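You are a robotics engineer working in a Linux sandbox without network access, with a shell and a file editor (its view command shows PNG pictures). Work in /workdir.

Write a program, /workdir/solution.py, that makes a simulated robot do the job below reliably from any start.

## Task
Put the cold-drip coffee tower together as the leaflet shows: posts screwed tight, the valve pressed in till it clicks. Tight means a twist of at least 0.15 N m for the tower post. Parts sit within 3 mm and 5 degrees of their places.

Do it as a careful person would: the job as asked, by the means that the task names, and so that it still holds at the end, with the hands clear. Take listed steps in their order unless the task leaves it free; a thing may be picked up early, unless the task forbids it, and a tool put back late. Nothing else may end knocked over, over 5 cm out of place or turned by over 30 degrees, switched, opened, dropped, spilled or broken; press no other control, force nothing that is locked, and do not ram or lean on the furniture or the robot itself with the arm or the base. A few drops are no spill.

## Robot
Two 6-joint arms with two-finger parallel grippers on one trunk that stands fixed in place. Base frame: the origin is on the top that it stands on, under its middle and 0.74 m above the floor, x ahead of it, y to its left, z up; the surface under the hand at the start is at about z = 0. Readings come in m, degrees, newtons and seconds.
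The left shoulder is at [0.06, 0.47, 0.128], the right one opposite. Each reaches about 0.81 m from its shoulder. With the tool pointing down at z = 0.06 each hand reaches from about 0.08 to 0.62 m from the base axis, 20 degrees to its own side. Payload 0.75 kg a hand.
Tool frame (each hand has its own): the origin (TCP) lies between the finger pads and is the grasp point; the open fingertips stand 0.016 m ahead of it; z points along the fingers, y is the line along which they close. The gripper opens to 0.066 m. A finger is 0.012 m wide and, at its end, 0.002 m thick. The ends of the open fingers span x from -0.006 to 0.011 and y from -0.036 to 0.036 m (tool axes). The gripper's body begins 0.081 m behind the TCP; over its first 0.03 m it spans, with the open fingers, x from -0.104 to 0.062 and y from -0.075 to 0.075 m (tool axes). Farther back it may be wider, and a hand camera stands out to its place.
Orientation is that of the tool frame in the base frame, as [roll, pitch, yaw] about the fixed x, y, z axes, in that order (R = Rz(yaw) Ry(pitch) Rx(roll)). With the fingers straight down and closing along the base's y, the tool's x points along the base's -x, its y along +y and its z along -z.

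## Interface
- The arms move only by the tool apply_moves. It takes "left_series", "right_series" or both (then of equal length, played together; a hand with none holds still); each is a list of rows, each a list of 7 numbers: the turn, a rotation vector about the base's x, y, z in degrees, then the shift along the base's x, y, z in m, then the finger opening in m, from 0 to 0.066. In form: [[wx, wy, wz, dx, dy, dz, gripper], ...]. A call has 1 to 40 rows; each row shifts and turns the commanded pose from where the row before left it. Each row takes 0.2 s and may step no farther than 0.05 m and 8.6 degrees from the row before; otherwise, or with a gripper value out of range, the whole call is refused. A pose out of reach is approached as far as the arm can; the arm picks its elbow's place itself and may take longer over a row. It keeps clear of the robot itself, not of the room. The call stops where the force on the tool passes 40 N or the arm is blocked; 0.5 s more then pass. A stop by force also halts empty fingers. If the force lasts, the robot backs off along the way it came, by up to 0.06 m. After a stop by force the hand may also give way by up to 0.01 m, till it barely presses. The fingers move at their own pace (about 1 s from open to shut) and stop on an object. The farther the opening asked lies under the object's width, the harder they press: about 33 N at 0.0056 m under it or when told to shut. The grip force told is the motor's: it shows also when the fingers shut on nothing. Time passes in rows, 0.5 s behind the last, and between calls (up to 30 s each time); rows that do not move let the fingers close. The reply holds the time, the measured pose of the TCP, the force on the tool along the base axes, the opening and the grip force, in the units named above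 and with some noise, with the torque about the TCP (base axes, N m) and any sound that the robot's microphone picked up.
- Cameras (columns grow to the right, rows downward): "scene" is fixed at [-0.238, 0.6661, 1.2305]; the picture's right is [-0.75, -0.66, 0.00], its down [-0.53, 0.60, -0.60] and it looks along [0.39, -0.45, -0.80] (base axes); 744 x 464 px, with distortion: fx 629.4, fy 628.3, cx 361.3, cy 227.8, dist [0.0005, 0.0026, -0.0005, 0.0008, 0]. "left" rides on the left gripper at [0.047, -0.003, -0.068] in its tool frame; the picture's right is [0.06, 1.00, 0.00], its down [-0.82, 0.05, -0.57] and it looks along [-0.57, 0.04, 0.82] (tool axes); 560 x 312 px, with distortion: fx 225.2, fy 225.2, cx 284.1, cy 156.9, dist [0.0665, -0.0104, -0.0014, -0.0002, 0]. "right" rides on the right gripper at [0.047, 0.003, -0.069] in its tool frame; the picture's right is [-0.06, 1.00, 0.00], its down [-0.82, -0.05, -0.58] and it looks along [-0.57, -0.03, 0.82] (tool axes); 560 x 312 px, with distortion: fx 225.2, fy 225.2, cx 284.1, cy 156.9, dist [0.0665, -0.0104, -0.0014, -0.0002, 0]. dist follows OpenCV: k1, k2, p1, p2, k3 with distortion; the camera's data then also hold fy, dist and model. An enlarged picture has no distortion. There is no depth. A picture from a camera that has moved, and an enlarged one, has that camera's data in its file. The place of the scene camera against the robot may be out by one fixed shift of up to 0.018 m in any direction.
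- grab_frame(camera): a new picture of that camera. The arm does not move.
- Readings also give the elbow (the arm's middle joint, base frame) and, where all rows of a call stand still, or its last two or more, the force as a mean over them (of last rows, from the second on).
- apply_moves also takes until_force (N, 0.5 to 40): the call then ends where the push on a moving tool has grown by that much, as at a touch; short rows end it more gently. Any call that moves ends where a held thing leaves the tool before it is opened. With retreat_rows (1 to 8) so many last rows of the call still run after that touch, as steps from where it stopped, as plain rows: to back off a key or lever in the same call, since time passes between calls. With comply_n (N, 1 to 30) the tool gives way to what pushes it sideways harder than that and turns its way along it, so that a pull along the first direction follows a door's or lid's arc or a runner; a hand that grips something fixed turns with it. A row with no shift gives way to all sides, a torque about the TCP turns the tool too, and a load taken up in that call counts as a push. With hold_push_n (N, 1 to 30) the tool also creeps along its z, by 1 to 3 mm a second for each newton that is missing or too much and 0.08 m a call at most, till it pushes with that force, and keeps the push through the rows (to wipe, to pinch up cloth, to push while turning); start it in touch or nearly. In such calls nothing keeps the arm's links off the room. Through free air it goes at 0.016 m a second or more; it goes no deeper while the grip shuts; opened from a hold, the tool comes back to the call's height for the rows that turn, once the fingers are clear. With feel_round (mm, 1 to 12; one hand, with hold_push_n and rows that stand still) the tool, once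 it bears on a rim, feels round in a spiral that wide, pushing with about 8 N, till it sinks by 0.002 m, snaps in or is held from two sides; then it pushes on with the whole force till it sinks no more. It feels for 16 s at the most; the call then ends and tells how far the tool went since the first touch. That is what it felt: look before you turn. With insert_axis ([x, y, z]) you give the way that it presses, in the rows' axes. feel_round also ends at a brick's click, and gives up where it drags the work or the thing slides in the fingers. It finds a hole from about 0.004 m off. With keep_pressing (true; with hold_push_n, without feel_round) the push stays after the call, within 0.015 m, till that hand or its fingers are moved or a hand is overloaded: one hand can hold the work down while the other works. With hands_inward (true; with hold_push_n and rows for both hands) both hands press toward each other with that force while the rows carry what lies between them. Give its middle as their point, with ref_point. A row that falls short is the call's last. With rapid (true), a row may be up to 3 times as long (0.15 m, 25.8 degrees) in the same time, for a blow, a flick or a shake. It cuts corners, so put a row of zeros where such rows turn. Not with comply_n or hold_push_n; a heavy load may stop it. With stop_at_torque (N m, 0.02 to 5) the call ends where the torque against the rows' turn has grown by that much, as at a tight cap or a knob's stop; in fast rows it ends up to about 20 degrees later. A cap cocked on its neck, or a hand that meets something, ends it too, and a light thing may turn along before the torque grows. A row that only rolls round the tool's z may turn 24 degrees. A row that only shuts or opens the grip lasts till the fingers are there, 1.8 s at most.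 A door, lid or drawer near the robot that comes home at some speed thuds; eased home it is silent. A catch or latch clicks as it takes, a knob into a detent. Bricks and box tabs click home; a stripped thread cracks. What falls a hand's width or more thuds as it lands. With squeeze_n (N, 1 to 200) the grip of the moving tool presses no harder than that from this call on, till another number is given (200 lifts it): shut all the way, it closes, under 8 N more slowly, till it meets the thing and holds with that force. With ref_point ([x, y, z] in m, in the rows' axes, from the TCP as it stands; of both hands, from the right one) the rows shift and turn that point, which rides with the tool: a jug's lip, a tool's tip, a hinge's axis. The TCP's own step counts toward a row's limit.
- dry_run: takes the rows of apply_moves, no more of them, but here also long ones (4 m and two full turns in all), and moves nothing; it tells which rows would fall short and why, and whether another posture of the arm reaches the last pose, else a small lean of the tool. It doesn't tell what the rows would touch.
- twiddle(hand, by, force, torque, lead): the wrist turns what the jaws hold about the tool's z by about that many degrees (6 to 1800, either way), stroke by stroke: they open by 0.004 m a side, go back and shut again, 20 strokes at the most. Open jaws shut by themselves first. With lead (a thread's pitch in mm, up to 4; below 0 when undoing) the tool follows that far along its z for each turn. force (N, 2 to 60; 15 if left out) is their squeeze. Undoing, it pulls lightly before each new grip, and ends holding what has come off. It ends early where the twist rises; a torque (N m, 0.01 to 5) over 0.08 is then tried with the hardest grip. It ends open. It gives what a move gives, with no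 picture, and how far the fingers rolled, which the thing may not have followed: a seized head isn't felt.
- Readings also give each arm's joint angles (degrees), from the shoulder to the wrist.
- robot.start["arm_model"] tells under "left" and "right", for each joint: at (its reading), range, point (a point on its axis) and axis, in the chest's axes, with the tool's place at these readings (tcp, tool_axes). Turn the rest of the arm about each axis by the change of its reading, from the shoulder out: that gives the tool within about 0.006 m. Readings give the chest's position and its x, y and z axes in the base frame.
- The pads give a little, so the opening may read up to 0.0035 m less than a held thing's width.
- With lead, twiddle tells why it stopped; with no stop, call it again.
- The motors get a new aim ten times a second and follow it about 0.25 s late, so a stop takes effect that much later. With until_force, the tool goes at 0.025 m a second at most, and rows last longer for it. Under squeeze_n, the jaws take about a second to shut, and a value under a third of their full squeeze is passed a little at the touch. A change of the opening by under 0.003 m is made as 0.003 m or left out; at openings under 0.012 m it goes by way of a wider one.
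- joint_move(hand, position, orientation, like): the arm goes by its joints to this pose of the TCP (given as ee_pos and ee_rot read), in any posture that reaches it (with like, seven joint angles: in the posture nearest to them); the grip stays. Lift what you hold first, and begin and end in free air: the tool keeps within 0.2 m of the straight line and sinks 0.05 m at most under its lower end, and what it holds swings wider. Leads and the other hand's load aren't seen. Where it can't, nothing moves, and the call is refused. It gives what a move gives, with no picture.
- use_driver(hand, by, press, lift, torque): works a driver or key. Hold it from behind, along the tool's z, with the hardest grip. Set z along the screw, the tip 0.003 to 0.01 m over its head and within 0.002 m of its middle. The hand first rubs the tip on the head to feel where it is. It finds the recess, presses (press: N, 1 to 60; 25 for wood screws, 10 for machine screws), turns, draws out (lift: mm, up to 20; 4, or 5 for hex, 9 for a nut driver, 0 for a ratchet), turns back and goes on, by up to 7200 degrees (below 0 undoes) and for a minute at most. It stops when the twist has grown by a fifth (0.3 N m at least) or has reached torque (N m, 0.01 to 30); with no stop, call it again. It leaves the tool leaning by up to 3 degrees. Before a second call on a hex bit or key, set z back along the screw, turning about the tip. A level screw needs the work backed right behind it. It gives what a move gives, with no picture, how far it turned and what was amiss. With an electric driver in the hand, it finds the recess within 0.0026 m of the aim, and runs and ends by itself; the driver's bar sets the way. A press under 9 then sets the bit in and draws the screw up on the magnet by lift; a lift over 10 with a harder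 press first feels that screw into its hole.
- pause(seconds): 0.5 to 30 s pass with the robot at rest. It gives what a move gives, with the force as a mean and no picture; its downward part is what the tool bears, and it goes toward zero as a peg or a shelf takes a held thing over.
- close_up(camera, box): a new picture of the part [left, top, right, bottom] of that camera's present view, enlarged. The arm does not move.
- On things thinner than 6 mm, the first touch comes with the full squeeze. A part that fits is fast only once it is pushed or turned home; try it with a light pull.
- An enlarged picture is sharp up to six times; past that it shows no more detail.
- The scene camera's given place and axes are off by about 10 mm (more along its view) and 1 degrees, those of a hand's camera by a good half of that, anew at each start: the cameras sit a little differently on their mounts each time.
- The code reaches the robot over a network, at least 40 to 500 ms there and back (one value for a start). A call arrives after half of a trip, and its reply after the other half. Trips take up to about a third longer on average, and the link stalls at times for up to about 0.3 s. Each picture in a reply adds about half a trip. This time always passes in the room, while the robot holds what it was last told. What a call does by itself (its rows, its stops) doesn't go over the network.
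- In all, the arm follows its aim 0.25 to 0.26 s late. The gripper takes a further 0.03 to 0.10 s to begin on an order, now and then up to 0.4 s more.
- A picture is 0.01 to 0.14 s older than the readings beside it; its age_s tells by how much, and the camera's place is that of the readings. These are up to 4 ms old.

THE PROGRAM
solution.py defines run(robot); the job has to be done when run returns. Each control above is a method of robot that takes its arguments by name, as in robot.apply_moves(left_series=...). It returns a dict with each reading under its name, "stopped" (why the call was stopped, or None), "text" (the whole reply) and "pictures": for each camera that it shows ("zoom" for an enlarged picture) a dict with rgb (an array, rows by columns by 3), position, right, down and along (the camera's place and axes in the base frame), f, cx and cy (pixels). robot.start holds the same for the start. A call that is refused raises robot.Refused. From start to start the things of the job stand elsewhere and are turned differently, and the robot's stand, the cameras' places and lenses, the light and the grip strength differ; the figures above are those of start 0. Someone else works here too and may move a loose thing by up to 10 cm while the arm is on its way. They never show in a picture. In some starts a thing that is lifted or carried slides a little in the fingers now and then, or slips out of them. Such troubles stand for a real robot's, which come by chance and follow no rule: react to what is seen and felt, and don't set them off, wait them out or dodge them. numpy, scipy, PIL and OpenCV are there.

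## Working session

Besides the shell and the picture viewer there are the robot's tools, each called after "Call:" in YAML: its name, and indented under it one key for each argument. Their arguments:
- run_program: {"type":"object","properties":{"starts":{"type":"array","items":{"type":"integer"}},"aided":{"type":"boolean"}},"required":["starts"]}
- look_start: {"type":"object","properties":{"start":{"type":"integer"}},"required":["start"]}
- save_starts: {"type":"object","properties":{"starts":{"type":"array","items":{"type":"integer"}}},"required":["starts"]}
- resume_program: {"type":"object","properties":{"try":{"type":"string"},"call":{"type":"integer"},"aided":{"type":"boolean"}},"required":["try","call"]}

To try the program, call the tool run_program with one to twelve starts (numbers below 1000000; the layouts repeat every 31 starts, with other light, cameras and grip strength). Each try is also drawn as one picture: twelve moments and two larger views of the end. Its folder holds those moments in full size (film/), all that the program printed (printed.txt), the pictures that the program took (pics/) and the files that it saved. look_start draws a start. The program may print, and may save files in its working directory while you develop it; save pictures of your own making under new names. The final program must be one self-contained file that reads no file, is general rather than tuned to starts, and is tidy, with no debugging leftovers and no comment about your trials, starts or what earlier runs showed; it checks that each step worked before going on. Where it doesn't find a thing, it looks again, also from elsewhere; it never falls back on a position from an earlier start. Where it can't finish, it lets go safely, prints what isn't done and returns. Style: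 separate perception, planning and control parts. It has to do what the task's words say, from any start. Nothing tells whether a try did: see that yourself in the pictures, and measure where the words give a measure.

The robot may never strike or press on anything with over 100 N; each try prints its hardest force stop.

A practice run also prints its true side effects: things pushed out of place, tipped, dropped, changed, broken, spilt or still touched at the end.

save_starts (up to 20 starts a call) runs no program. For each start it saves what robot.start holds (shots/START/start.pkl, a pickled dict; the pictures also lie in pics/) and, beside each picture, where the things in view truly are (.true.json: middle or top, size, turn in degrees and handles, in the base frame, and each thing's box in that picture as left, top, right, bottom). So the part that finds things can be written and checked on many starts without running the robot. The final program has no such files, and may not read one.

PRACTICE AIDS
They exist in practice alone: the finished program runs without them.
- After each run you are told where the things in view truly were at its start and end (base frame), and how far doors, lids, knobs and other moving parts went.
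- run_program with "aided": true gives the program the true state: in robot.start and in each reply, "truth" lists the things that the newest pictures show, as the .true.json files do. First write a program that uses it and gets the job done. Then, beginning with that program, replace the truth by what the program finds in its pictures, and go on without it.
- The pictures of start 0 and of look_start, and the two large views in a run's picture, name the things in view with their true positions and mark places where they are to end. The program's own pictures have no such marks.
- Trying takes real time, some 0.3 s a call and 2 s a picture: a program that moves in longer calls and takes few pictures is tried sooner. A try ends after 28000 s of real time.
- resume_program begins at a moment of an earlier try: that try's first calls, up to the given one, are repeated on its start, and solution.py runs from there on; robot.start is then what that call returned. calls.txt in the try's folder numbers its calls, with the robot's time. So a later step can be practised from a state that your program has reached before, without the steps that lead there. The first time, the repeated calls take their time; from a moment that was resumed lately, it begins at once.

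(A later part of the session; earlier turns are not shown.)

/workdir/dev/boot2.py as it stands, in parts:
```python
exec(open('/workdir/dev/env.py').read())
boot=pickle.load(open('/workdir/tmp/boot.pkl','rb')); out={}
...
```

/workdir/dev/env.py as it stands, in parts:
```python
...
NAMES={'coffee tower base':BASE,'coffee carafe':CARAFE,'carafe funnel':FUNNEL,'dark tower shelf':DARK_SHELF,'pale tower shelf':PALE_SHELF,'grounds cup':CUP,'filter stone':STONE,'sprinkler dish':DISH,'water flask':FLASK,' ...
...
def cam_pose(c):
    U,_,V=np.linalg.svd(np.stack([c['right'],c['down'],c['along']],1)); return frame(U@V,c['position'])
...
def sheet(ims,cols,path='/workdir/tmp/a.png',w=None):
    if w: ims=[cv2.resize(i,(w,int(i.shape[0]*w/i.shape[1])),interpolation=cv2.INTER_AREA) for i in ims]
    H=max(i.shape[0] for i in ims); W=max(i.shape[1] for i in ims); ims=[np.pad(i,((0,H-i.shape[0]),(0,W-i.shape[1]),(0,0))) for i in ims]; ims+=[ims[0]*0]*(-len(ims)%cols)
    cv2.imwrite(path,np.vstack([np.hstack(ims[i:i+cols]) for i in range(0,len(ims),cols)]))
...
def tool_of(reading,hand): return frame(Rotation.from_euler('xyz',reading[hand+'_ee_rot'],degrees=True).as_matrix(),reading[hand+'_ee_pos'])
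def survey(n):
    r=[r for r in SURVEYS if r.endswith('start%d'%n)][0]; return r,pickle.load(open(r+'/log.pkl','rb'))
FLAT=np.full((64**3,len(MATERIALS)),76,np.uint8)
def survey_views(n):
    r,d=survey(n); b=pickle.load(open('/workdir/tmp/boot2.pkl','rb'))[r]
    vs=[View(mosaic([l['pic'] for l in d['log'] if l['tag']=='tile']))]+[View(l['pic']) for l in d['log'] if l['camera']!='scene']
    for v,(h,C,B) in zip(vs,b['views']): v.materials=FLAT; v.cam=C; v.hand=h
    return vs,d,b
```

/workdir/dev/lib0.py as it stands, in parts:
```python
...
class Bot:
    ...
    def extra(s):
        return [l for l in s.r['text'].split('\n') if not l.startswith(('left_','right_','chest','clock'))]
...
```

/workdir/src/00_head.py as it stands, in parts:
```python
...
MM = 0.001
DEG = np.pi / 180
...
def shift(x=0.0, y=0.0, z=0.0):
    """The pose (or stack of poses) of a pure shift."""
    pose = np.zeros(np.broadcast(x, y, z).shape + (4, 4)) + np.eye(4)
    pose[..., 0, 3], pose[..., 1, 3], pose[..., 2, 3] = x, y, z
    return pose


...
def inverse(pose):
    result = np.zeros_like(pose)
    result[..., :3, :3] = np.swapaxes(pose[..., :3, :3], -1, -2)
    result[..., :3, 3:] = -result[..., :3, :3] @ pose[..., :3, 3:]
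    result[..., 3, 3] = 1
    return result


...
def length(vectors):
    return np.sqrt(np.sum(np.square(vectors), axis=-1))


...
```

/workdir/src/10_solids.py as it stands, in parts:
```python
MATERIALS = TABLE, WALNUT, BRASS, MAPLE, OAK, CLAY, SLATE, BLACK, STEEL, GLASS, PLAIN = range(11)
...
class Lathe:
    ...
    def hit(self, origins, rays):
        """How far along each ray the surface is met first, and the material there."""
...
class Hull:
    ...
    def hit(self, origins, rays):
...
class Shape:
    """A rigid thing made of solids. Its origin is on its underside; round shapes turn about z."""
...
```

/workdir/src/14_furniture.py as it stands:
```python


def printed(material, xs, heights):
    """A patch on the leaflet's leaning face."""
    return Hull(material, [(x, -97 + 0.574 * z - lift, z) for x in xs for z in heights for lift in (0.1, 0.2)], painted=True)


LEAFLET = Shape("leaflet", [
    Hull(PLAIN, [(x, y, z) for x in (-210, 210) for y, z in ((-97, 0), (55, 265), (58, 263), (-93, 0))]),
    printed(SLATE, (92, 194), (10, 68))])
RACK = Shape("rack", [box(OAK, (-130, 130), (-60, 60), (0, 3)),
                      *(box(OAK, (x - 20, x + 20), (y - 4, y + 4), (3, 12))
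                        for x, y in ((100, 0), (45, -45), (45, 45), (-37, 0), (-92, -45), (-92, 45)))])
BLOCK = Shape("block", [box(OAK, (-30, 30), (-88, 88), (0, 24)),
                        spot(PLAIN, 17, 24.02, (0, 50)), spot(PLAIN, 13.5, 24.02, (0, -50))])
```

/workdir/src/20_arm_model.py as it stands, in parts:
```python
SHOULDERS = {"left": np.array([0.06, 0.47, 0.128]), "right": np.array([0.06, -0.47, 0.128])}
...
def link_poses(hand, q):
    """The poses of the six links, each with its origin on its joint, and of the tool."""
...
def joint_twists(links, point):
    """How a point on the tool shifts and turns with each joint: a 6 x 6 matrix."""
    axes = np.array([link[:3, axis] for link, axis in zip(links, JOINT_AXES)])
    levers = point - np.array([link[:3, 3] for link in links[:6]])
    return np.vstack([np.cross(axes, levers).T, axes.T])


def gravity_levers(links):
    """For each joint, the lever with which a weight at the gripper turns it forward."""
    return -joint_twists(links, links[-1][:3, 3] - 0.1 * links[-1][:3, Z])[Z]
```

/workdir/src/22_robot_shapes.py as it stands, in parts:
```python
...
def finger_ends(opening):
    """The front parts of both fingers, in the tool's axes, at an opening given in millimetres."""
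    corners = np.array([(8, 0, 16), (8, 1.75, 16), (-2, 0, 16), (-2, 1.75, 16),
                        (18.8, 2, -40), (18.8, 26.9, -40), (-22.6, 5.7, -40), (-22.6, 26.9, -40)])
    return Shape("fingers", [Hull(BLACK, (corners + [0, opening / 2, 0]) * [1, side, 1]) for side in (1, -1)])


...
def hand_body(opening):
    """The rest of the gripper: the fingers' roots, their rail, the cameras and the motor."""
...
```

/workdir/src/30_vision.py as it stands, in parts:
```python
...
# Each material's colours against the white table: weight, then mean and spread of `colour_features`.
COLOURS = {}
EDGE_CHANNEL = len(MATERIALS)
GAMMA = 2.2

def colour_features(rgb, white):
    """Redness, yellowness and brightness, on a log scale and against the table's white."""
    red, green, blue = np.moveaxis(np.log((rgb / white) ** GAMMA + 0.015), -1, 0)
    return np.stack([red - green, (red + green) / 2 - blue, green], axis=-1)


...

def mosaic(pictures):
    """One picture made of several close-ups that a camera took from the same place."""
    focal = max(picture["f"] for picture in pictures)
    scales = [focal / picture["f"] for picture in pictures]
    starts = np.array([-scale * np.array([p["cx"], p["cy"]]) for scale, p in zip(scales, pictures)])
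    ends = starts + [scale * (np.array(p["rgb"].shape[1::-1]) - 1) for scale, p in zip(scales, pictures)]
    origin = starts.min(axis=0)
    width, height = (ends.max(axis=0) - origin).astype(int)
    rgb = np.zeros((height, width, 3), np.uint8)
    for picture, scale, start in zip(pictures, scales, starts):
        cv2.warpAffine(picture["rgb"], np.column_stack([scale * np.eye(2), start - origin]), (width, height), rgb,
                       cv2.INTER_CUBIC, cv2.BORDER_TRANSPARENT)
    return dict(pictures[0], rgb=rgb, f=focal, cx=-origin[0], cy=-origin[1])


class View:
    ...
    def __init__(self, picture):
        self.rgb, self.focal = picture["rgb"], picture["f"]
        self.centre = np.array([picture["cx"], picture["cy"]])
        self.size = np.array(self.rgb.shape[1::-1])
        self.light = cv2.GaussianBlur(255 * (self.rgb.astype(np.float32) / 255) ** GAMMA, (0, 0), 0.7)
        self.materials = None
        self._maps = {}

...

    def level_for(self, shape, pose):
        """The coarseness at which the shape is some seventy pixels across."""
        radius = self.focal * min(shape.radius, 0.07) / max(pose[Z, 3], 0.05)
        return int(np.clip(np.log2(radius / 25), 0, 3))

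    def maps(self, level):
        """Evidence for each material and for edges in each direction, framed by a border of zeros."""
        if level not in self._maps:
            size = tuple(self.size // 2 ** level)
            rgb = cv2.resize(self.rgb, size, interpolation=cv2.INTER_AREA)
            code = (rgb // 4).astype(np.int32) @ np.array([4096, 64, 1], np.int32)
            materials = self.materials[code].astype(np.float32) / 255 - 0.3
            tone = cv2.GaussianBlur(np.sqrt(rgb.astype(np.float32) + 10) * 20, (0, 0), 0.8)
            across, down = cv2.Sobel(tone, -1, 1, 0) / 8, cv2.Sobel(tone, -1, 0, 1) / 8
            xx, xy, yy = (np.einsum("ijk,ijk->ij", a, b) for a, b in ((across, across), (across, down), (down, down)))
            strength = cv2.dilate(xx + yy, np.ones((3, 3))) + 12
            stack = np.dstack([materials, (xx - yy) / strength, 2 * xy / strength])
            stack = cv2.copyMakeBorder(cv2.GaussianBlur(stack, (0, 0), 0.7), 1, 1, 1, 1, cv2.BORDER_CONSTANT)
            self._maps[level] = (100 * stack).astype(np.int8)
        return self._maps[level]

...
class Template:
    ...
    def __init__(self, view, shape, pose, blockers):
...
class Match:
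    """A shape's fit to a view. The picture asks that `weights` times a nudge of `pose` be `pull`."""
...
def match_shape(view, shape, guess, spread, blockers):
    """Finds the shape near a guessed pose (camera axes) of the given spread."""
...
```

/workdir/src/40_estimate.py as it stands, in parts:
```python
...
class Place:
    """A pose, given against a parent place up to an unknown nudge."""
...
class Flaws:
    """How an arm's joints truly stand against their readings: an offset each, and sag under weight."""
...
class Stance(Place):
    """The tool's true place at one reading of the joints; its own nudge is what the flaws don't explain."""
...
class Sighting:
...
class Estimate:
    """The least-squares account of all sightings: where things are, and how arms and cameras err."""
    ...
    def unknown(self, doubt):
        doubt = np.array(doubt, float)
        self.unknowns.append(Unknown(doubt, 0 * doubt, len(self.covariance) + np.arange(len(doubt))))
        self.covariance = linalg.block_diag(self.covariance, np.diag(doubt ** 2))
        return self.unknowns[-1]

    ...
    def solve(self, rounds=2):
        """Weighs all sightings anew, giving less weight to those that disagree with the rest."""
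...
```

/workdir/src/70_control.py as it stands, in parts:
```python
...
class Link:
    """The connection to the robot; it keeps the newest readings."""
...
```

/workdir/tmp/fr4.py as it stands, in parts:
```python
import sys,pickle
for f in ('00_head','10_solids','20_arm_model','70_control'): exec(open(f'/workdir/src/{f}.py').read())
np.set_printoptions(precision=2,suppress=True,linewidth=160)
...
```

```bash
cd /workdir && python3 - <<'E'
s=open('src/14_furniture.py').read()
s=s.replace("(92, 194), (10, 68)","(91.5, 189.5), (15, 75)").replace("(-60, 60), (0, 3))","(-57, 57), (0, 4))").replace("(x - 20, x + 20), (y - 4, y + 4), (3, 12)","(x - 23, x + 23), (y - 4.5, y + 4.5), (4, 12)")
s=s.replace("((100, 0), (45, -45), (45, 45), (-37, 0), (-92, -45), (-92, 45))","((102, 0), (43, -46), (43, 46), (-40, 0), (-97, -46), (-97, 46))")
s=s.replace("(-88, 88), (0, 24)","(-85, 85), (0, 26)").replace("24.02","26.02")
open('src/14_furniture.py','w').write(s)
s=open('src/30_vision.py').read()
a=s.index('def colour_features'); b=s.index('def mosaic')
s=s[:a]+'''def colour_features(rgb):
    """Redness, yellowness and brightness on a log scale, of colours whose white is WHITE."""
    red, green, blue = np.moveaxis(np.log((rgb / WHITE) ** GAMMA + 0.015), -1, 0)
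    return np.stack([red - green, (red + green) / 2 - blue, green], axis=-1)


@functools.cache
def material_table():
    """For every colour (six bits a channel), how likely it is to be each material."""
    levels = np.arange(64) * 4 + 1.5
    colours = np.stack(np.meshgrid(levels, levels, levels, indexing="ij"), axis=-1).reshape(-1, 3)
    features = colour_features(colours).astype(np.float32)
    density = np.full((len(MATERIALS), len(colours)), 1e-9, np.float32)
    density[PLAIN] = 0.02
    for material, weight, *numbers in COLOURS:
        spread = np.zeros((3, 3), np.float32)
        spread[np.tril_indices(3)] = numbers[3:]
        misfit = np.sum(((features - np.float32(numbers[:3])) @ np.linalg.inv(spread).T) ** 2, axis=1)
        density[material] += weight / np.linalg.det(spread) * (1 + misfit / 6) ** -4.5
    return np.ascontiguousarray((255 * density / density.sum(axis=0)).astype(np.uint8).T)


'''+s[b:]
s=s.replace("COLOURS = {}\n","COLOURS = []\nWHITE = 200\n")
s=s.replace("        self.materials = None\n","        self.white = np.full(3, float(WHITE))\n")
s=s.replace('''            code = (rgb // 4).astype(np.int32) @ np.array([4096, 64, 1], np.int32)
            materials = self.materials[code].astype(np.float32) / 255 - 0.3
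''','''            code = np.minimum(rgb * np.float32(WHITE / 4 / self.white), 63).astype(np.int32) @ np.int32([4096, 64, 1])
            materials = material_table()[code].astype(np.float32) / 255 - 0.3
''')
s=s.replace('''    def level_for(self''','''    def balance(self, camera, usual):
        """Takes the picture's white from the table; where too little of that shows, the usual white."""
        rows, columns = np.mgrid[2:self.size[1]:8, 2:self.size[0]:8].reshape(2, -1)
        rays = self.rays(np.column_stack([columns, rows])) @ camera[:3, :3].T
        ground = camera[:2, 3] - rays[:, :2] * camera[Z, 3] / np.minimum(rays[:, Z:], -1e-3)
        colours = self.rgb[rows, columns].astype(float)
        pale = (colours.min(axis=1) > 0.72 * colours.max(axis=1)) & (colours[:, 1] > 0.55 * usual[1])
        colours = colours[pale & np.all((ground > WORK_AREA[0]) & (ground < WORK_AREA[1]), axis=1)]
        self.white = usual
        if len(colours) > 0.1 * len(rows):
            low, high = np.percentile(colours[:, 1], [50, 85])
            self.white = colours[(colours[:, 1] >= low) & (colours[:, 1] <= high)].mean(axis=0)

    def level_for(self''')
open('src/30_vision.py','w').write(s)
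s=open('src/14_furniture.py').read()
s+='''WORK_AREA = np.array([[-0.04, -0.56], [0.74, 0.54]])
'''
open('src/14_furniture.py','w').write(s)
s=open('dev/env.py').read()
s=s.replace("v.materials=FLAT; v.cam=C; v.hand=h","v.cam=C; v.hand=h; v.balance(C,usual.get(h,v.white)); usual[h]=v.white").replace("    for v,(h,C,B) in zip","    usual={}\n    for v,(h,C,B) in zip")
s+='''SHAPES={s.name:s for s in [*NAMES.values(),LEAFLET,RACK,BLOCK,TRUNK,ARM_FOOT,*LINKS,hand_body(66.),finger_ends(66.),Shape('x',hand_body(66.).solids[:2])]}
STARTS=[0,2,4,5,6,8,10,11,16]
'''
open('dev/env.py','w').write(s)
E
cat > dev/colours.py <<'E'
exec(open('/workdir/dev/env.py').read())
FURN={0:((206,214.5,270),(198,589)),}
# rack / block rough places read from the top views (x, y)
top=lambda r,c,row,col:(.7-(r-467*row)*.0015,.6-(c-800*col)*.0015)
ROUGH={0:(top(270,205,0,0),top(198,590,0,0)),2:(top(236,971,0,1),top(163,1357,0,1)),5:(top(704,171,1,0),top(628,558,1,0)),6:(top(703,935,1,1),top(629,1325,1,1)),8:(top(1169,172,2,0),top(1097,557,2,0)),10:(top(1170,947,2,1),top(1096,1322,2,1)),16:(top(1669,1005,3,1),top(1597,1390,3,1))}
S={m:[] for m in MATERIALS}; furn={}
for n in STARTS:
    vs,d,b=survey_views(n); extra=[]
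    if n in ROUGH:
        for s,xy in zip((RACK,BLOCK),ROUGH[n]):
            v=vs[0]; C=inverse(v.cam); K=np.kron(np.eye(2),C[:3,:3]); sp=K@np.diag([.004,.004,1e-4,1e-4,1e-4,.003])**2@K.T
            m=match_shape(v,s,C@shift(*xy),sp,[(SHAPES[a],P) for a,P in b['views'][0][2]]); P=v.cam@m.pose; extra.append((s,P)); furn[n,s.name]=P
    print(n,[np.round(v.white).astype(int).tolist() for v in vs[::3]])
    for i,v in enumerate(vs):
        B=[(SHAPES[a],P) for a,P in b['views'][i][2]]+[(s,inverse(v.cam)@P) for s,P in extra]
        good=[P for j,a,P,mis,sup in b['sights'] if j==i and mis<15 and sup>.6]+[P for s,P in B if s in (RACK,BLOCK)]
        st=2 if i==0 else 1; g=np.stack(np.meshgrid(np.arange(0,v.size[0],st),np.arange(0,v.size[1],st)),-1); rays=v.rays(g.reshape(-1,2))
        depth=np.full(len(rays),9.); mat=np.full(len(rays),-1); 
        w=rays@v.cam[:3,:3].T; t=-v.cam[2,3]/np.minimum(w[:,2],-1e-3); G=v.cam[:2,3]+w[:,:2]*t[:,None]
        ontab=(G[:,0]>0)&(G[:,0]<.6)&(G[:,1]>-.5)&(G[:,1]<.05)&(n in ROUGH); mat[ontab]=TABLE
        for s,P in B:
            r,m=s.hit(inverse(P)[:3,3],rays@P[:3,:3]); k=r<depth; ok=any(np.allclose(P,Q,atol=1e-5) for Q in good) or (s.name=='fingers' and P[2,3]<.12 and length(P[:3,3])<.12 and False)
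            if s.clear: m=np.where((mat==TABLE)&(depth>8),m,-1)
            depth[k]=r[k]; mat[k]=m[k] if ok else -1
        mat=mat.reshape(g.shape[:2]); rgb=v.rgb[::st,::st]*(WHITE/v.white)
        for m in MATERIALS:
            k=ndimage.binary_erosion(mat==m,iterations=6 if m==TABLE else 1); F=colour_features(np.minimum(rgb[k],255))
            if len(F)>8: S[m].append(F[np.random.default_rng(0).choice(len(F),min(len(F),600 if i==0 else 120),replace=False)])
pickle.dump((S,furn),open('/workdir/tmp/col.pkl','wb'))
im=np.full((700,1500,3),255,np.uint8); cols=[(180,180,180),(30,60,120),(0,200,230),(120,220,160),(200,0,200),(0,0,255),(255,100,0),(0,0,0),(100,100,100),(200,200,0)]
for m in MATERIALS[:-1]:
    F=np.vstack(S[m]); print(m,len(F),np.percentile(F,[10,50,90],axis=0).T.ravel())
    for f in F[np.random.choice(len(F),1500)]:
        cv2.circle(im,(int(100+f[0]*300),int(600-f[1]*170)),1,cols[m],-1); cv2.circle(im,(int(1400+f[2]*160),int(600-f[1]*170)),1,cols[m],-1)
cv2.imwrite('/workdir/tmp/a.png',im)
E
time python3 dev/colours.py
```

```text
0 [[184, 198, 201], [204, 200, 195], [185, 183, 178], [243, 247, 246], [207, 212, 210]]
2 [[210, 202, 187], [233, 228, 215], [230, 225, 213], [211, 211, 199], [195, 194, 183]]
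4 [[205, 208, 200], [203, 195, 179], [220, 212, 196], [209, 213, 207], [223, 227, 220]]
5 [[182, 175, 164], [172, 177, 170], [178, 181, 176], [251, 251, 239], [214, 213, 198]]
6 [[205, 202, 193], [198, 194, 182], [185, 182, 171], [174, 183, 179], [172, 181, 176]]
8 [[233, 233, 230], [224, 218, 210], [233, 227, 220], [254, 254, 253], [255, 255, 254]]
10 [[213, 212, 210], [212, 210, 204], [190, 189, 184], [220, 222, 218], [179, 180, 176]]
11 [[222, 207, 190], [214, 214, 205], [210, 211, 202], [208, 205, 197], [174, 171, 161]]
16 [[198, 192, 182], [190, 191, 185], [202, 205, 200], [226, 227, 217], [214, 215, 204]]
0 15948 [-0.02 -0.    0.02 -0.03 -0.    0.05 -0.43 -0.01  0.17]
1 19177 [ 0.32  0.56  0.74  0.34  0.61  0.91 -3.57 -3.03 -2.41]
2 19052 [ 0.38  0.53  0.71  0.84  1.55  2.02 -3.37 -1.91 -1.09]
3 5400 [ 0.21  0.3   0.4   0.63  0.81  0.94 -1.48 -0.36 -0.1 ]
4 15840 [ 0.39  0.46  0.52  0.89  1.08  1.19 -2.43 -1.   -0.57]
5 7540 [ 0.97  1.23  1.31  1.    1.38  1.52 -2.12 -1.76 -1.42]
6 17160 [-0.16 -0.11 -0.04 -0.27 -0.2  -0.09 -3.13 -2.67 -2.35]
7 13509 [-0.05  0.    0.05 -0.1  -0.04  0.05 -3.74 -3.47 -3.22]
8 10514 [-0.03  0.02  0.07  0.03  0.08  0.15 -2.12 -1.6  -0.88]
9 12111 [-0.29 -0.2  -0.08 -0.12 -0.06  0.01 -0.91 -0.52 -0.17]
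real	2m14.515s
user	4m21.274s
sys	0m0.953s
```

View /workdir/tmp/a.png

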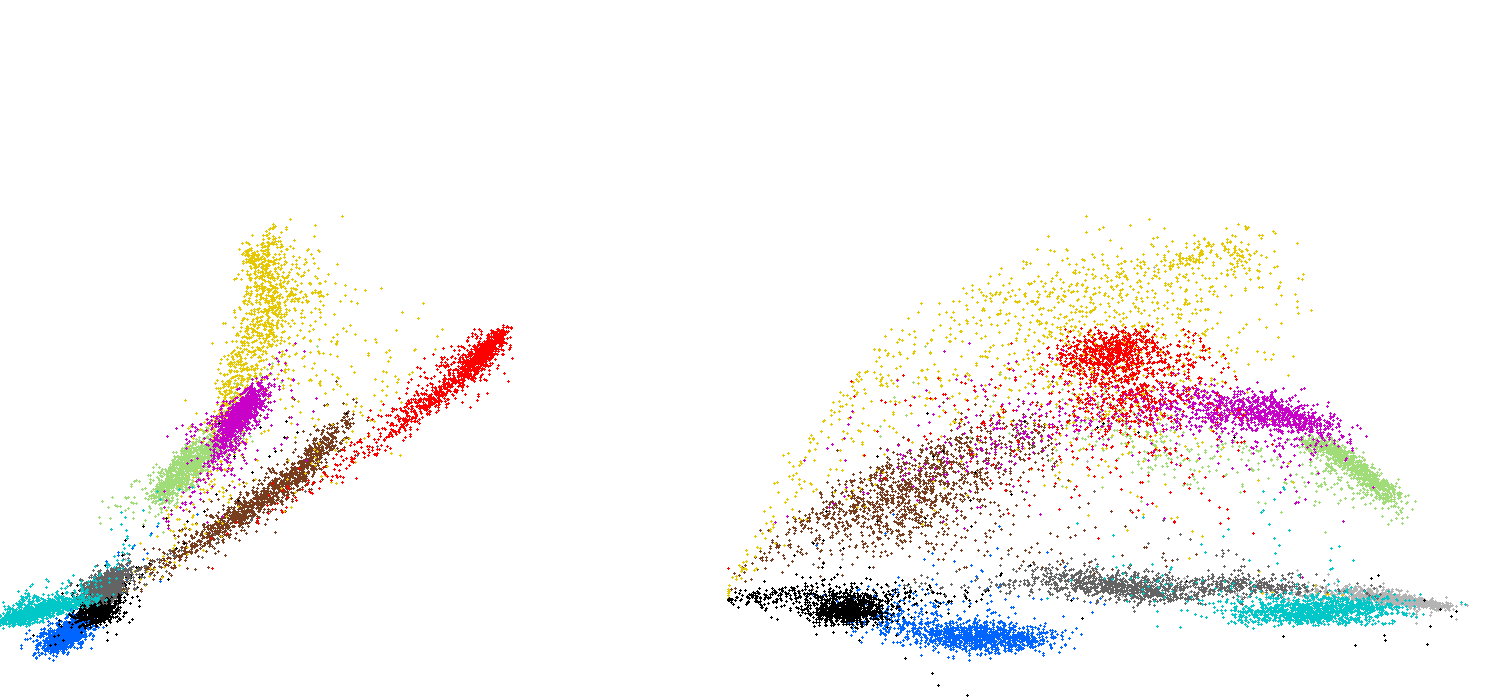

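```bash
cd /workdir && sed -i '1s/^/import os; os.environ["OMP_NUM_THREADS"]=os.environ["OPENBLAS_NUM_THREADS"]="1"\n/' dev/env.py && cat > dev/gmm.py <<'E'
exec(open('/workdir/dev/env.py').read())
S,_=pickle.load(open('/workdir/tmp/col.pkl','rb'))
names='TABLE WALNUT BRASS MAPLE OAK CLAY SLATE BLACK STEEL GLASS'.split(); K=[2,2,3,2,2,1,1,1,2,2]; rows=[]
for m,k in enumerate(K):
    F=np.vstack(S[m]); F=F+np.random.default_rng(0).normal(size=F.shape)*[.012,.015,.06]
    mu=np.array([F[(F[:,2]>=a)&(F[:,2]<=b)].mean(0) for a,b in zip(*(lambda p:(p[:-1],p[1:]))(np.percentile(F[:,2],np.linspace(0,100,k+1))))]); C=np.array([np.cov(F.T)]*k); w=np.ones(k)/k
    for it in range(60):
        D=np.array([np.einsum('ij,jk,ik->i',F-mu[j],np.linalg.inv(C[j]),F-mu[j]) for j in range(k)]); P=w[:,None]*np.linalg.det(C)[:,None]**-.5*(1+D/6)**-4.5; P/=P.sum(0)+.003; U=P*9/(6+D)
        w=P.sum(1)/P.sum()
        for j in range(k): mu[j]=U[j]@F/U[j].sum(); C[j]=((F-mu[j])*U[j][:,None]).T@(F-mu[j])/P[j].sum()
    for j in np.argsort(mu[:,2]):
        L=np.linalg.cholesky(C[j]*1.3); rows.append(f"    ({names[m]}, {w[j]:.2f}, "+', '.join(f'{a:.2f}' for a in mu[j])+', '+', '.join(f'{a+0:.3f}' for a in L[np.tril_indices(3)])+'),')
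s=open('/workdir/src/30_vision.py').read(); a=s.index('COLOURS = ['); b=s.index('WHITE = 200')
txt='COLOURS = [\n'+'\n'.join(rows).replace('-0.00,','0.00,').replace('-0.000','0.000')+'\n]\n'; print(txt)
open('/workdir/src/30_vision.py','w').write(s[:a]+txt+s[b:])
E
python3 dev/gmm.py && cat > /tmp/t0.py <<'E'
exec(open('/workdir/dev/env.py').read())
cols=np.array([(235,235,235),(30,60,120),(0,200,230),(120,220,160),(200,0,200),(0,0,255),(255,100,0),(0,0,0),(120,120,120),(200,200,0),(255,200,255)])
def cls(v):
    code=np.minimum(v.rgb*np.float32(WHITE/4/v.white),63).astype(np.int32)@np.int32([4096,64,1]); return (material_table()[code]/255.@cols).astype(np.uint8)
ims=[]
for n,i,j in ((5,3,9),(8,2,10),(0,4,12)):
    vs,d,b=survey_views(n); ims+=[cv2.resize(cls(vs[0]),(560,430),interpolation=cv2.INTER_AREA),cls(vs[i]),cls(vs[j])]
sheet(ims,3)
E
python3 /tmp/t0.py
```

```text
COLOURS = [
    (TABLE, 0.15, 0.01, 0.04, -0.53, 0.023, 0.018, 0.032, -0.103, -0.103, 0.365),
    (TABLE, 0.85, 0.00, 0.00, 0.01, 0.019, 0.010, 0.027, -0.052, -0.078, 0.123),
    (WALNUT, 0.71, 0.54, 0.59, -3.19, 0.147, 0.178, 0.059, 0.240, 0.080, 0.264),
    (WALNUT, 0.29, 0.59, 0.72, -2.60, 0.198, 0.268, 0.065, 0.025, 0.078, 0.328),
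    (BRASS, 0.16, 0.64, 0.98, -3.50, 0.285, 0.385, 0.289, 0.234, 0.328, 0.088),
    (BRASS, 0.37, 0.56, 1.56, -2.22, 0.105, 0.275, 0.207, 0.041, 0.289, 0.316),
    (BRASS, 0.48, 0.50, 1.66, -1.43, 0.074, 0.339, 0.254, 0.012, 0.260, 0.292),
    (MAPLE, 0.20, 0.37, 0.90, -1.40, 0.087, 0.172, 0.092, -0.463, -0.043, 0.346),
    (MAPLE, 0.80, 0.29, 0.78, -0.30, 0.076, 0.101, 0.058, -0.154, -0.036, 0.093),
    (OAK, 0.25, 0.46, 0.99, -2.23, 0.079, 0.170, 0.099, 0.126, 0.346, 0.427),
    (OAK, 0.75, 0.46, 1.09, -0.89, 0.046, 0.065, 0.058, -0.202, 0.017, 0.239),
    (CLAY, 1.00, 1.21, 1.35, -1.76, 0.133, 0.186, 0.060, -0.040, 0.105, 0.252),
    (SLATE, 1.00, -0.11, -0.20, -2.68, 0.049, 0.048, 0.053, -0.120, -0.065, 0.274),
    (BLACK, 1.00, 0.00, -0.04, -3.48, 0.039, 0.020, 0.056, -0.017, -0.027, 0.215),
    (STEEL, 0.75, 0.02, 0.08, -1.74, 0.041, 0.030, 0.043, -0.079, -0.119, 0.308),
    (STEEL, 0.25, 0.01, 0.08, -0.97, 0.033, 0.017, 0.033, 0.035, -0.109, 0.272),
    (GLASS, 0.23, -0.21, -0.04, -0.67, 0.099, 0.081, 0.055, -0.242, 0.084, 0.247),
    (GLASS, 0.77, -0.20, -0.07, -0.48, 0.075, 0.032, 0.029, 0.107, -0.010, 0.255),
]
```

View /workdir/tmp/a.png

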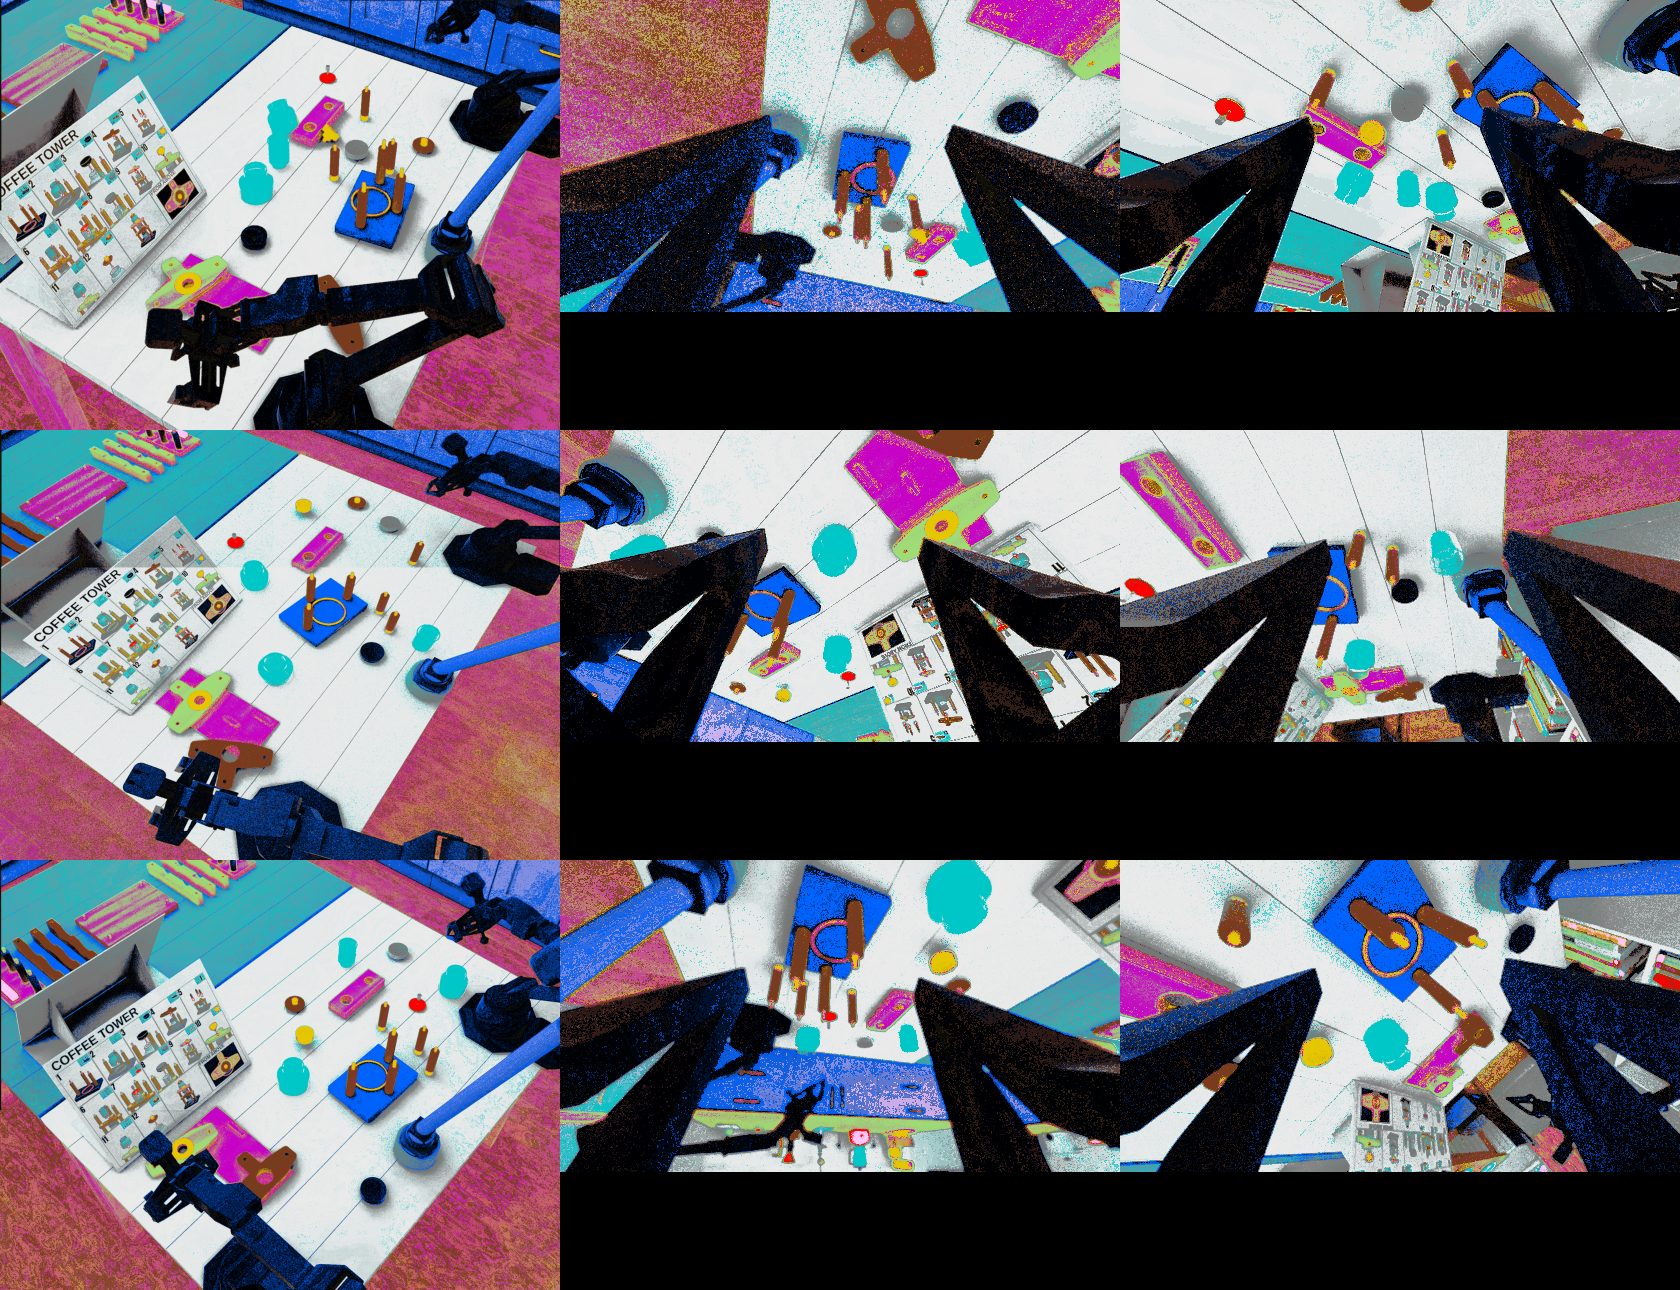

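```bash
cd /workdir && sed -i 's/printed(SLATE, (91.5, 189.5), (15, 75))/printed(BLACK, (91.5, 189.5), (15, 75))/' src/14_furniture.py && cat > dev/flaws.py <<'E'
exec(open('/workdir/dev/env.py').read())
def joints(reading,h):
    l=Link.__new__(Link); l.reading=reading; return l.joints(h)
if not os.path.exists('/workdir/tmp/matches.pkl'):
    D=[]
    for n in STARTS:
        vs,d,b=survey_views(n); logs=[d['log'][0]]+[l for l in d['log'] if l['camera']!='scene']; M=[]
        for i,nm,P,mis,sup in b['sights']:
            if mis>15: continue
            s=SHAPES[nm]; B=[(SHAPES[a],Q) for a,Q in b['views'][i][2] if not np.allclose(P,Q,atol=1e-6)]
            m=match_shape(vs[i],s,P,np.diag([.7*MM,.7*MM,2*MM]+[.5*DEG]*3)**2,B)
            W=vs[i].cam@P; k=[j for j,(a,Q) in enumerate(b['things']) if a==nm and length(Q[:3,3]-W[:3,3])<.01]
            if m: M.append((i,k[0] if k else -1,vars(m),s.round))
        D.append(dict(M=M,things=b['things'],scene=vs[0].cam,views=[(l['camera'],None if l['camera']=='scene' else joints(l['reading'],l['camera']),None if l['camera']=='scene' else inverse(tool_of(l['reading'],l['camera']))@cam_pose(l['pic'])) for l in logs]))
    pickle.dump(D,open('/workdir/tmp/matches.pkl','wb'))
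D=pickle.load(open('/workdir/tmp/matches.pkl','rb'))
def trial(name,feat,doubts,sd=(.4,.12),off=[1.5]*6,show=False,mountd=None):
    tot=0; V=[];NN=[]
    for d in D:
        E=Estimate(); pl=[Place(None,P,E.unknown([.4*MM,.4*MM,.2*MM]+[.1*DEG,.1*DEG,.4*DEG])) for a,P in d['things']]; cams=[]; fl={}; mount={}; prev={}
        for h,q,Mo in d['views']:
            if h=='scene': cams.append(Place(None,d['scene'],E.unknown([.003]*3+[.2*DEG]*3))); continue
            if h not in fl: fl[h]=Flaws(h,E.unknown(np.r_[off,doubts]*DEG)); mount[h]=(Mo,E.unknown([4*MM,4*MM,7*MM]+[.4*DEG]*3)); prev[h]=np.array([0,-52,150,0,45,0])*DEG
            st=Stance.__new__(Stance); Place.__init__(st,None,None,E.unknown([sd[0]*MM]*3+[sd[1]*DEG]*3)); st.flaws=fl[h]; st.q=q; st.pattern=np.hstack([np.eye(6),feat(h,q,np.sign(q-prev[h]))]); prev[h]=q
            cams.append(Place(st,*mount[h]))
        for i,k,m,rnd in d['M']: E.sightings.append(Sighting(cams[i],pl[k] if k>=0 else cams[i].parent,Match(**m),rnd))
        E.solve(5); doubt=np.concatenate([u.doubt for u in E.unknowns]); val=np.concatenate([u.value for u in E.unknowns])
        tot+=np.sum((val/doubt)**2)+sum(20*np.arctan(s.misfit/20) for s in E.sightings)-np.linalg.slogdet(E.covariance/np.outer(doubt,doubt))[1]
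        V+=[f.unknown.value/DEG for f in fl.values()]; NN+=[c.parent.unknown.value/[MM,MM,MM,DEG,DEG,DEG] for c in cams if c.parent]
    V=np.array(V); print(f'{name:28s} {tot:7.0f}',' stance',np.sqrt((np.array(NN)**2).mean(0)))
    if show: print('    mean',V.mean(0),'\n    sd  ',V.std(0))
    return V
lev=lambda h,q: gravity_levers(link_poses(h,q))
sag=lambda h,q,s: np.diag(lev(h,q))[:,[1,2,4]]
if __name__=='__main__':
  trial('offsets',lambda h,q,s:np.zeros((6,0)),[])
  trial('sag',sag,[1,1,3],show=True)
  trial('sag big',lambda h,q,s:np.diag(lev(h,q))[:,1:5],[4,4,15,15],show=True)
  trial('direction',lambda h,q,s:np.diag(s),[.2]*6,show=True)
  trial('scale',lambda h,q,s:np.diag(q),[1.]*6,show=True)
  trial('sincos',lambda h,q,s:np.hstack([np.diag(np.sin(q)),np.diag(np.cos(q))]),[.7]*12,show=True)
  trial('sign lever',lambda h,q,s:np.diag(np.tanh(lev(h,q)/.01))[:,3:5],[.3]*2,show=True)
E
time python3 dev/flaws.py
```

```text
offsets                        10174  stance [0.24 0.31 0.26 0.11 0.08 0.06]
sag                            10141  stance [0.24 0.3  0.19 0.11 0.08 0.06]
    mean [ 0.01 -0.41  0.24  0.04 -0.48 -0.04  0.34 -0.19 -0.33] 
    sd   [0.65 0.56 0.45 1.83 1.2  1.97 0.43 0.46 0.86]
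sag big                        10147  stance [0.23 0.3  0.17 0.11 0.08 0.06]
    mean [ 0.02 -0.44  0.42  0.05 -0.47 -0.02  0.39 -0.73 -1.14 -0.4 ] 
    sd   [0.66 0.62 0.69 1.83 1.26 1.97 0.49 1.87 3.74 2.37]
direction                      10339  stance [0.23 0.28 0.21 0.09 0.08 0.06]
    mean [ 0.   -0.26  0.15  0.05 -0.48 -0.04 -0.    0.03  0.01  0.01  0.02  0.  ] 
    sd   [0.64 0.48 0.4  1.83 1.21 1.94 0.03 0.04 0.06 0.05 0.06 0.02]
scale                           9811  stance [0.21 0.26 0.18 0.1  0.08 0.06]
    mean [ 0.1  -0.3   0.14  0.04 -0.65 -0.02  0.15  0.17  0.04  0.05  0.11 -0.  ] 
    sd   [0.67 0.52 0.56 1.87 1.44 1.96 0.2  0.19 0.15 0.26 0.17 0.26]
sincos                          9987  stance [0.2  0.25 0.17 0.1  0.08 0.06]
    mean [ 0.04 -0.26  0.17  0.06 -0.39 -0.02  0.09  0.15  0.04  0.04 -0.11  0.04  0.07 -0.04 -0.03 -0.01 -0.12  0.  ] 
    sd   [0.63 0.44 0.4  1.56 1.07 1.8  0.14 0.18 0.12 0.2  0.23 0.15 0.24 0.24 0.15 0.33 0.19 0.22]
sign lever                     10189  stance [0.23 0.3  0.25 0.11 0.08 0.06]
    mean [ 0.01 -0.25  0.14  0.05 -0.42 -0.03 -0.02 -0.06] 
    sd   [0.65 0.46 0.4  1.83 1.19 1.95 0.08 0.12]
real	0m20.045s
user	0m19.912s
sys	0m0.220s
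```

```bash
cd /workdir && cat > /tmp/t0.py <<'E'
__name__='x'
exec(open('/workdir/dev/flaws.py').read())
off=[.7,.7,.7,2,1.5,2]
sc=lambda h,q,s:np.diag(q)
def geo(h,q,s,which):
    L=link_poses(h,q); J=joint_twists(L,L[-1][:3,3]); p=L[-1][:3,3]; C=[]
    if 'b' in which: C+=[np.r_[e,0,0,0]*MM/DEG for e in np.eye(3)]
    if 't' in which: C+=[np.r_[np.cross(e,p-SHOULDERS[h]),e] for e in np.eye(3)[:2]]
    if 'l' in which: C+=[np.r_[L[1][:3,Z],0,0,0]*MM/DEG,np.r_[L[2][:3,X],0,0,0]*MM/DEG,np.r_[L[-1][:3,Z],0,0,0]*MM/DEG]
    if 'a' in which:
        for k,ax in ((0,X),(1,X),(1,Z),(2,X),(2,Z),(3,Z),(4,Z)): e=L[k][:3,ax]; C.append(np.r_[np.cross(e,p-L[min(k+(k>1),5)][:3,3]),e])
    return np.linalg.solve(J,np.array(C).T)
trial('off',lambda h,q,s:np.zeros((6,0)),[],off=off)
trial('scale .3',sc,[.3]*6,off=off)
trial('scale .3 small stance',sc,[.3]*6,off=off,sd=(.25,.1))
trial('scale+sag',lambda h,q,s:np.hstack([sc(h,q,s),sag(h,q,s)]),[.3]*6+[1,1,3],off=off,show=True)
for w,d in (('b',[1]*3),('t',[.2]*2),('l',[1]*3),('a',[.2]*7),('bl',[1]*6)):
    trial('geo '+w,lambda h,q,s:geo(h,q,s,w),d,off=off,show=True)
trial('scale+bl',lambda h,q,s:np.hstack([sc(h,q,s),geo(h,q,s,'bl')]),[.3]*6+[1]*6,off=off,show=True)
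trial('2nd harmonic',lambda h,q,s:np.hstack([np.diag(np.sin(2*q)),np.diag(np.cos(2*q)),np.diag(np.sin(q)),np.diag(np.cos(q))]),[.15]*12+[.3]*12,off=off,show=True)
E
time python3 /tmp/t0.py
```

```text
off                             9996  stance [0.25 0.31 0.26 0.11 0.08 0.06]
scale .3                        9846  stance [0.21 0.26 0.18 0.1  0.08 0.06]
scale .3 small stance           9958  stance [0.11 0.14 0.1  0.1  0.07 0.05]
scale+sag                       9854  stance [0.21 0.26 0.18 0.1  0.08 0.06]
    mean [ 0.07 -0.26  0.12  0.07 -0.47 -0.03  0.11  0.09  0.01  0.03  0.05  0.02  0.05 -0.07 -0.1 ] 
    sd   [0.63 0.38 0.4  1.88 1.14 2.   0.17 0.13 0.09 0.07 0.09 0.05 0.28 0.31 0.54]
geo b                           9492  stance [0.15 0.21 0.18 0.09 0.07 0.05]
    mean [ 0.   -0.13 -0.    0.09 -0.39 -0.06 -0.51  0.3  -0.02] 
    sd   [0.57 0.3  0.3  1.86 1.1  2.02 1.9  1.   0.51]
geo t                           9930  stance [0.24 0.31 0.25 0.09 0.08 0.06]
    mean [-0.03 -0.23  0.07  0.05 -0.41 -0.08 -0.01  0.04] 
    sd   [0.61 0.41 0.38 1.85 1.07 1.98 0.08 0.2 ]
geo l                           9942  stance [0.24 0.29 0.2  0.1  0.08 0.06]
    mean [-0.03 -0.14  0.03  0.08 -0.42 -0.09  0.32 -0.45  0.22] 
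    sd   [0.62 0.33 0.29 1.85 1.11 2.   0.41 0.98 0.4 ]
geo a                          10003  stance [0.23 0.31 0.26 0.1  0.08 0.06]
    mean [-0.05 -0.22  0.09  0.09 -0.41 -0.07  0.01  0.01  0.02  0.    0.02  0.01 -0.01] 
    sd   [0.53 0.41 0.38 1.79 1.09 1.99 0.13 0.04 0.1  0.02 0.06 0.06 0.05]
geo bl                          9499  stance [0.14 0.18 0.17 0.09 0.07 0.05]
    mean [ 0.   -0.11 -0.01  0.09 -0.41 -0.06 -0.47  0.28 -0.01  0.38 -0.17  0.26] 
    sd   [0.56 0.28 0.28 1.86 1.12 2.03 1.86 0.94 0.4  0.39 0.47 0.34]
scale+bl                        9576  stance [0.13 0.17 0.16 0.08 0.06 0.04]
    mean [ 0.07 -0.17  0.03  0.09 -0.43 -0.01  0.08  0.07 -0.    0.01  0.02  0.02 -0.37  0.1  -0.01  0.24 -0.07  0.25] 
    sd   [0.58 0.29 0.26 1.88 1.1  2.03 0.1  0.08 0.06 0.06 0.07 0.03 1.68 0.74 0.39 0.34 0.42 0.34]
2nd harmonic                    9908  stance [0.2  0.25 0.17 0.1  0.08 0.06]
    mean [ 0.01 -0.21  0.1   0.07 -0.38 -0.04 -0.    0.03 -0.01  0.01 -0.02  0.01  0.02 -0.   -0.01 -0.    0.01 -0.    0.06  0.07  0.02  0.02 -0.02  0.02  0.04 -0.03 -0.01 -0.
 -0.04 -0.  ] 
    sd   [0.56 0.36 0.35 1.83 1.08 1.95 0.03 0.04 0.03 0.02 0.03 0.02 0.04 0.04 0.02 0.02 0.02 0.01 0.1  0.08 0.06 0.05 0.04 0.04 0.12 0.08 0.06 0.04 0.07 0.04]
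real	0m9.822s
user	0m9.467s
sys	0m0.189s
```

```bash
cd /workdir && cat > /tmp/t1.py <<'E'
s=open('/tmp/t0.py').read(); exec(s[:s.index("trial('off'")])
V=trial('geo b',lambda h,q,s:geo(h,q,s,'b'),[3,3,1],off=off,sd=(.25,.1))
for i,n in enumerate(STARTS):
    r,d=survey(n); st=d['start']; print(n,V[2*i,6:],V[2*i+1,6:],st['chest position'],st['arm_model']['left']['joints'][0]['point'] if 'joints' in st['arm_model']['left'] else '')
for sd in ((.15,.05),(.2,.08),(.3,.12)): trial('geo b '+str(sd),lambda h,q,s:geo(h,q,s,'b'),[3,3,1],off=off,sd=sd)
trial('geo bt',lambda h,q,s:geo(h,q,s,'bt'),[3,3,1,.1,.1],off=off,sd=(.25,.1),show=True)
trial('geo b sag',lambda h,q,s:np.hstack([geo(h,q,s,'b'),sag(h,q,s)]),[3,3,1,1,1,3],off=off,sd=(.25,.1),show=True)
trial('geo bl',lambda h,q,s:geo(h,q,s,'bl'),[3,3,1,.6,.6,.6],off=off,sd=(.25,.1),show=True)
E
time python3 /tmp/t1.py
```

```text
geo b                           9316  stance [0.08 0.11 0.09 0.08 0.06 0.04]
0 [ 0.99 -1.    0.45] [-4.39  1.07  0.32] [0.0, -0.0, 0.1281] 
2 [ 2.89 -0.15 -0.07] [-1.89 -1.88  0.22] [-0.0001, -0.0002, 0.128] 
4 [-3.1  -0.15 -0.29] [ 2.07 -0.07  0.24] [-0.0, -0.0, 0.1282] 
5 [-3.93  3.68 -0.52] [-0.56  0.66  0.03] [0.0001, -0.0, 0.128] 
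6 [-1.85 -0.67 -0.51] [5.75 0.03 0.66] [-0.0, -0.0001, 0.1282] 
8 [-2.81  2.32  0.26] [ 1.24 -0.48  0.91] [-0.0001, 0.0001, 0.1281] 
10 [-1.87  2.51 -1.33] [1.65 0.04 0.37] [0.0, 0.0001, 0.1279] 
11 [-1.01  1.93 -0.76] [-4.44 -0.94  0.29] [-0.0, 0.0001, 0.1279] 
16 [-3.62  0.35 -0.07] [-0.19  0.08 -0.  ] [-0.0001, -0.0001, 0.128] 
geo b (0.15, 0.05)              9351  stance [0.05 0.06 0.05 0.04 0.03 0.03]
geo b (0.2, 0.08)               9307  stance [0.06 0.08 0.07 0.07 0.05 0.04]
geo b (0.3, 0.12)               9334  stance [0.09 0.13 0.12 0.08 0.06 0.05]
geo bt                          9221  stance [0.07 0.1  0.08 0.05 0.04 0.04]
    mean [ 0.02 -0.11 -0.04  0.09 -0.41 -0.02 -0.93  0.42 -0.02 -0.02  0.04] 
    sd   [0.57 0.26 0.31 1.87 1.13 2.01 2.88 1.35 0.58 0.05 0.14]
geo b sag                       9354  stance [0.07 0.1  0.09 0.08 0.06 0.04]
    mean [ 0.02 -0.19  0.05  0.1  -0.41 -0.01 -0.78  0.37  0.01  0.15 -0.15 -0.2 ] 
    sd   [0.57 0.24 0.26 1.87 1.12 2.03 2.73 1.32 0.51 0.2  0.33 0.58]
geo bl                          9311  stance [0.07 0.09 0.09 0.08 0.06 0.04]
    mean [ 0.02 -0.09 -0.03  0.09 -0.42 -0.03 -0.82  0.43 -0.    0.29 -0.01  0.13] 
    sd   [0.57 0.27 0.3  1.87 1.13 2.03 2.73 1.4  0.44 0.31 0.18 0.15]
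real	0m6.496s
user	0m6.276s
sys	0m0.175s
```

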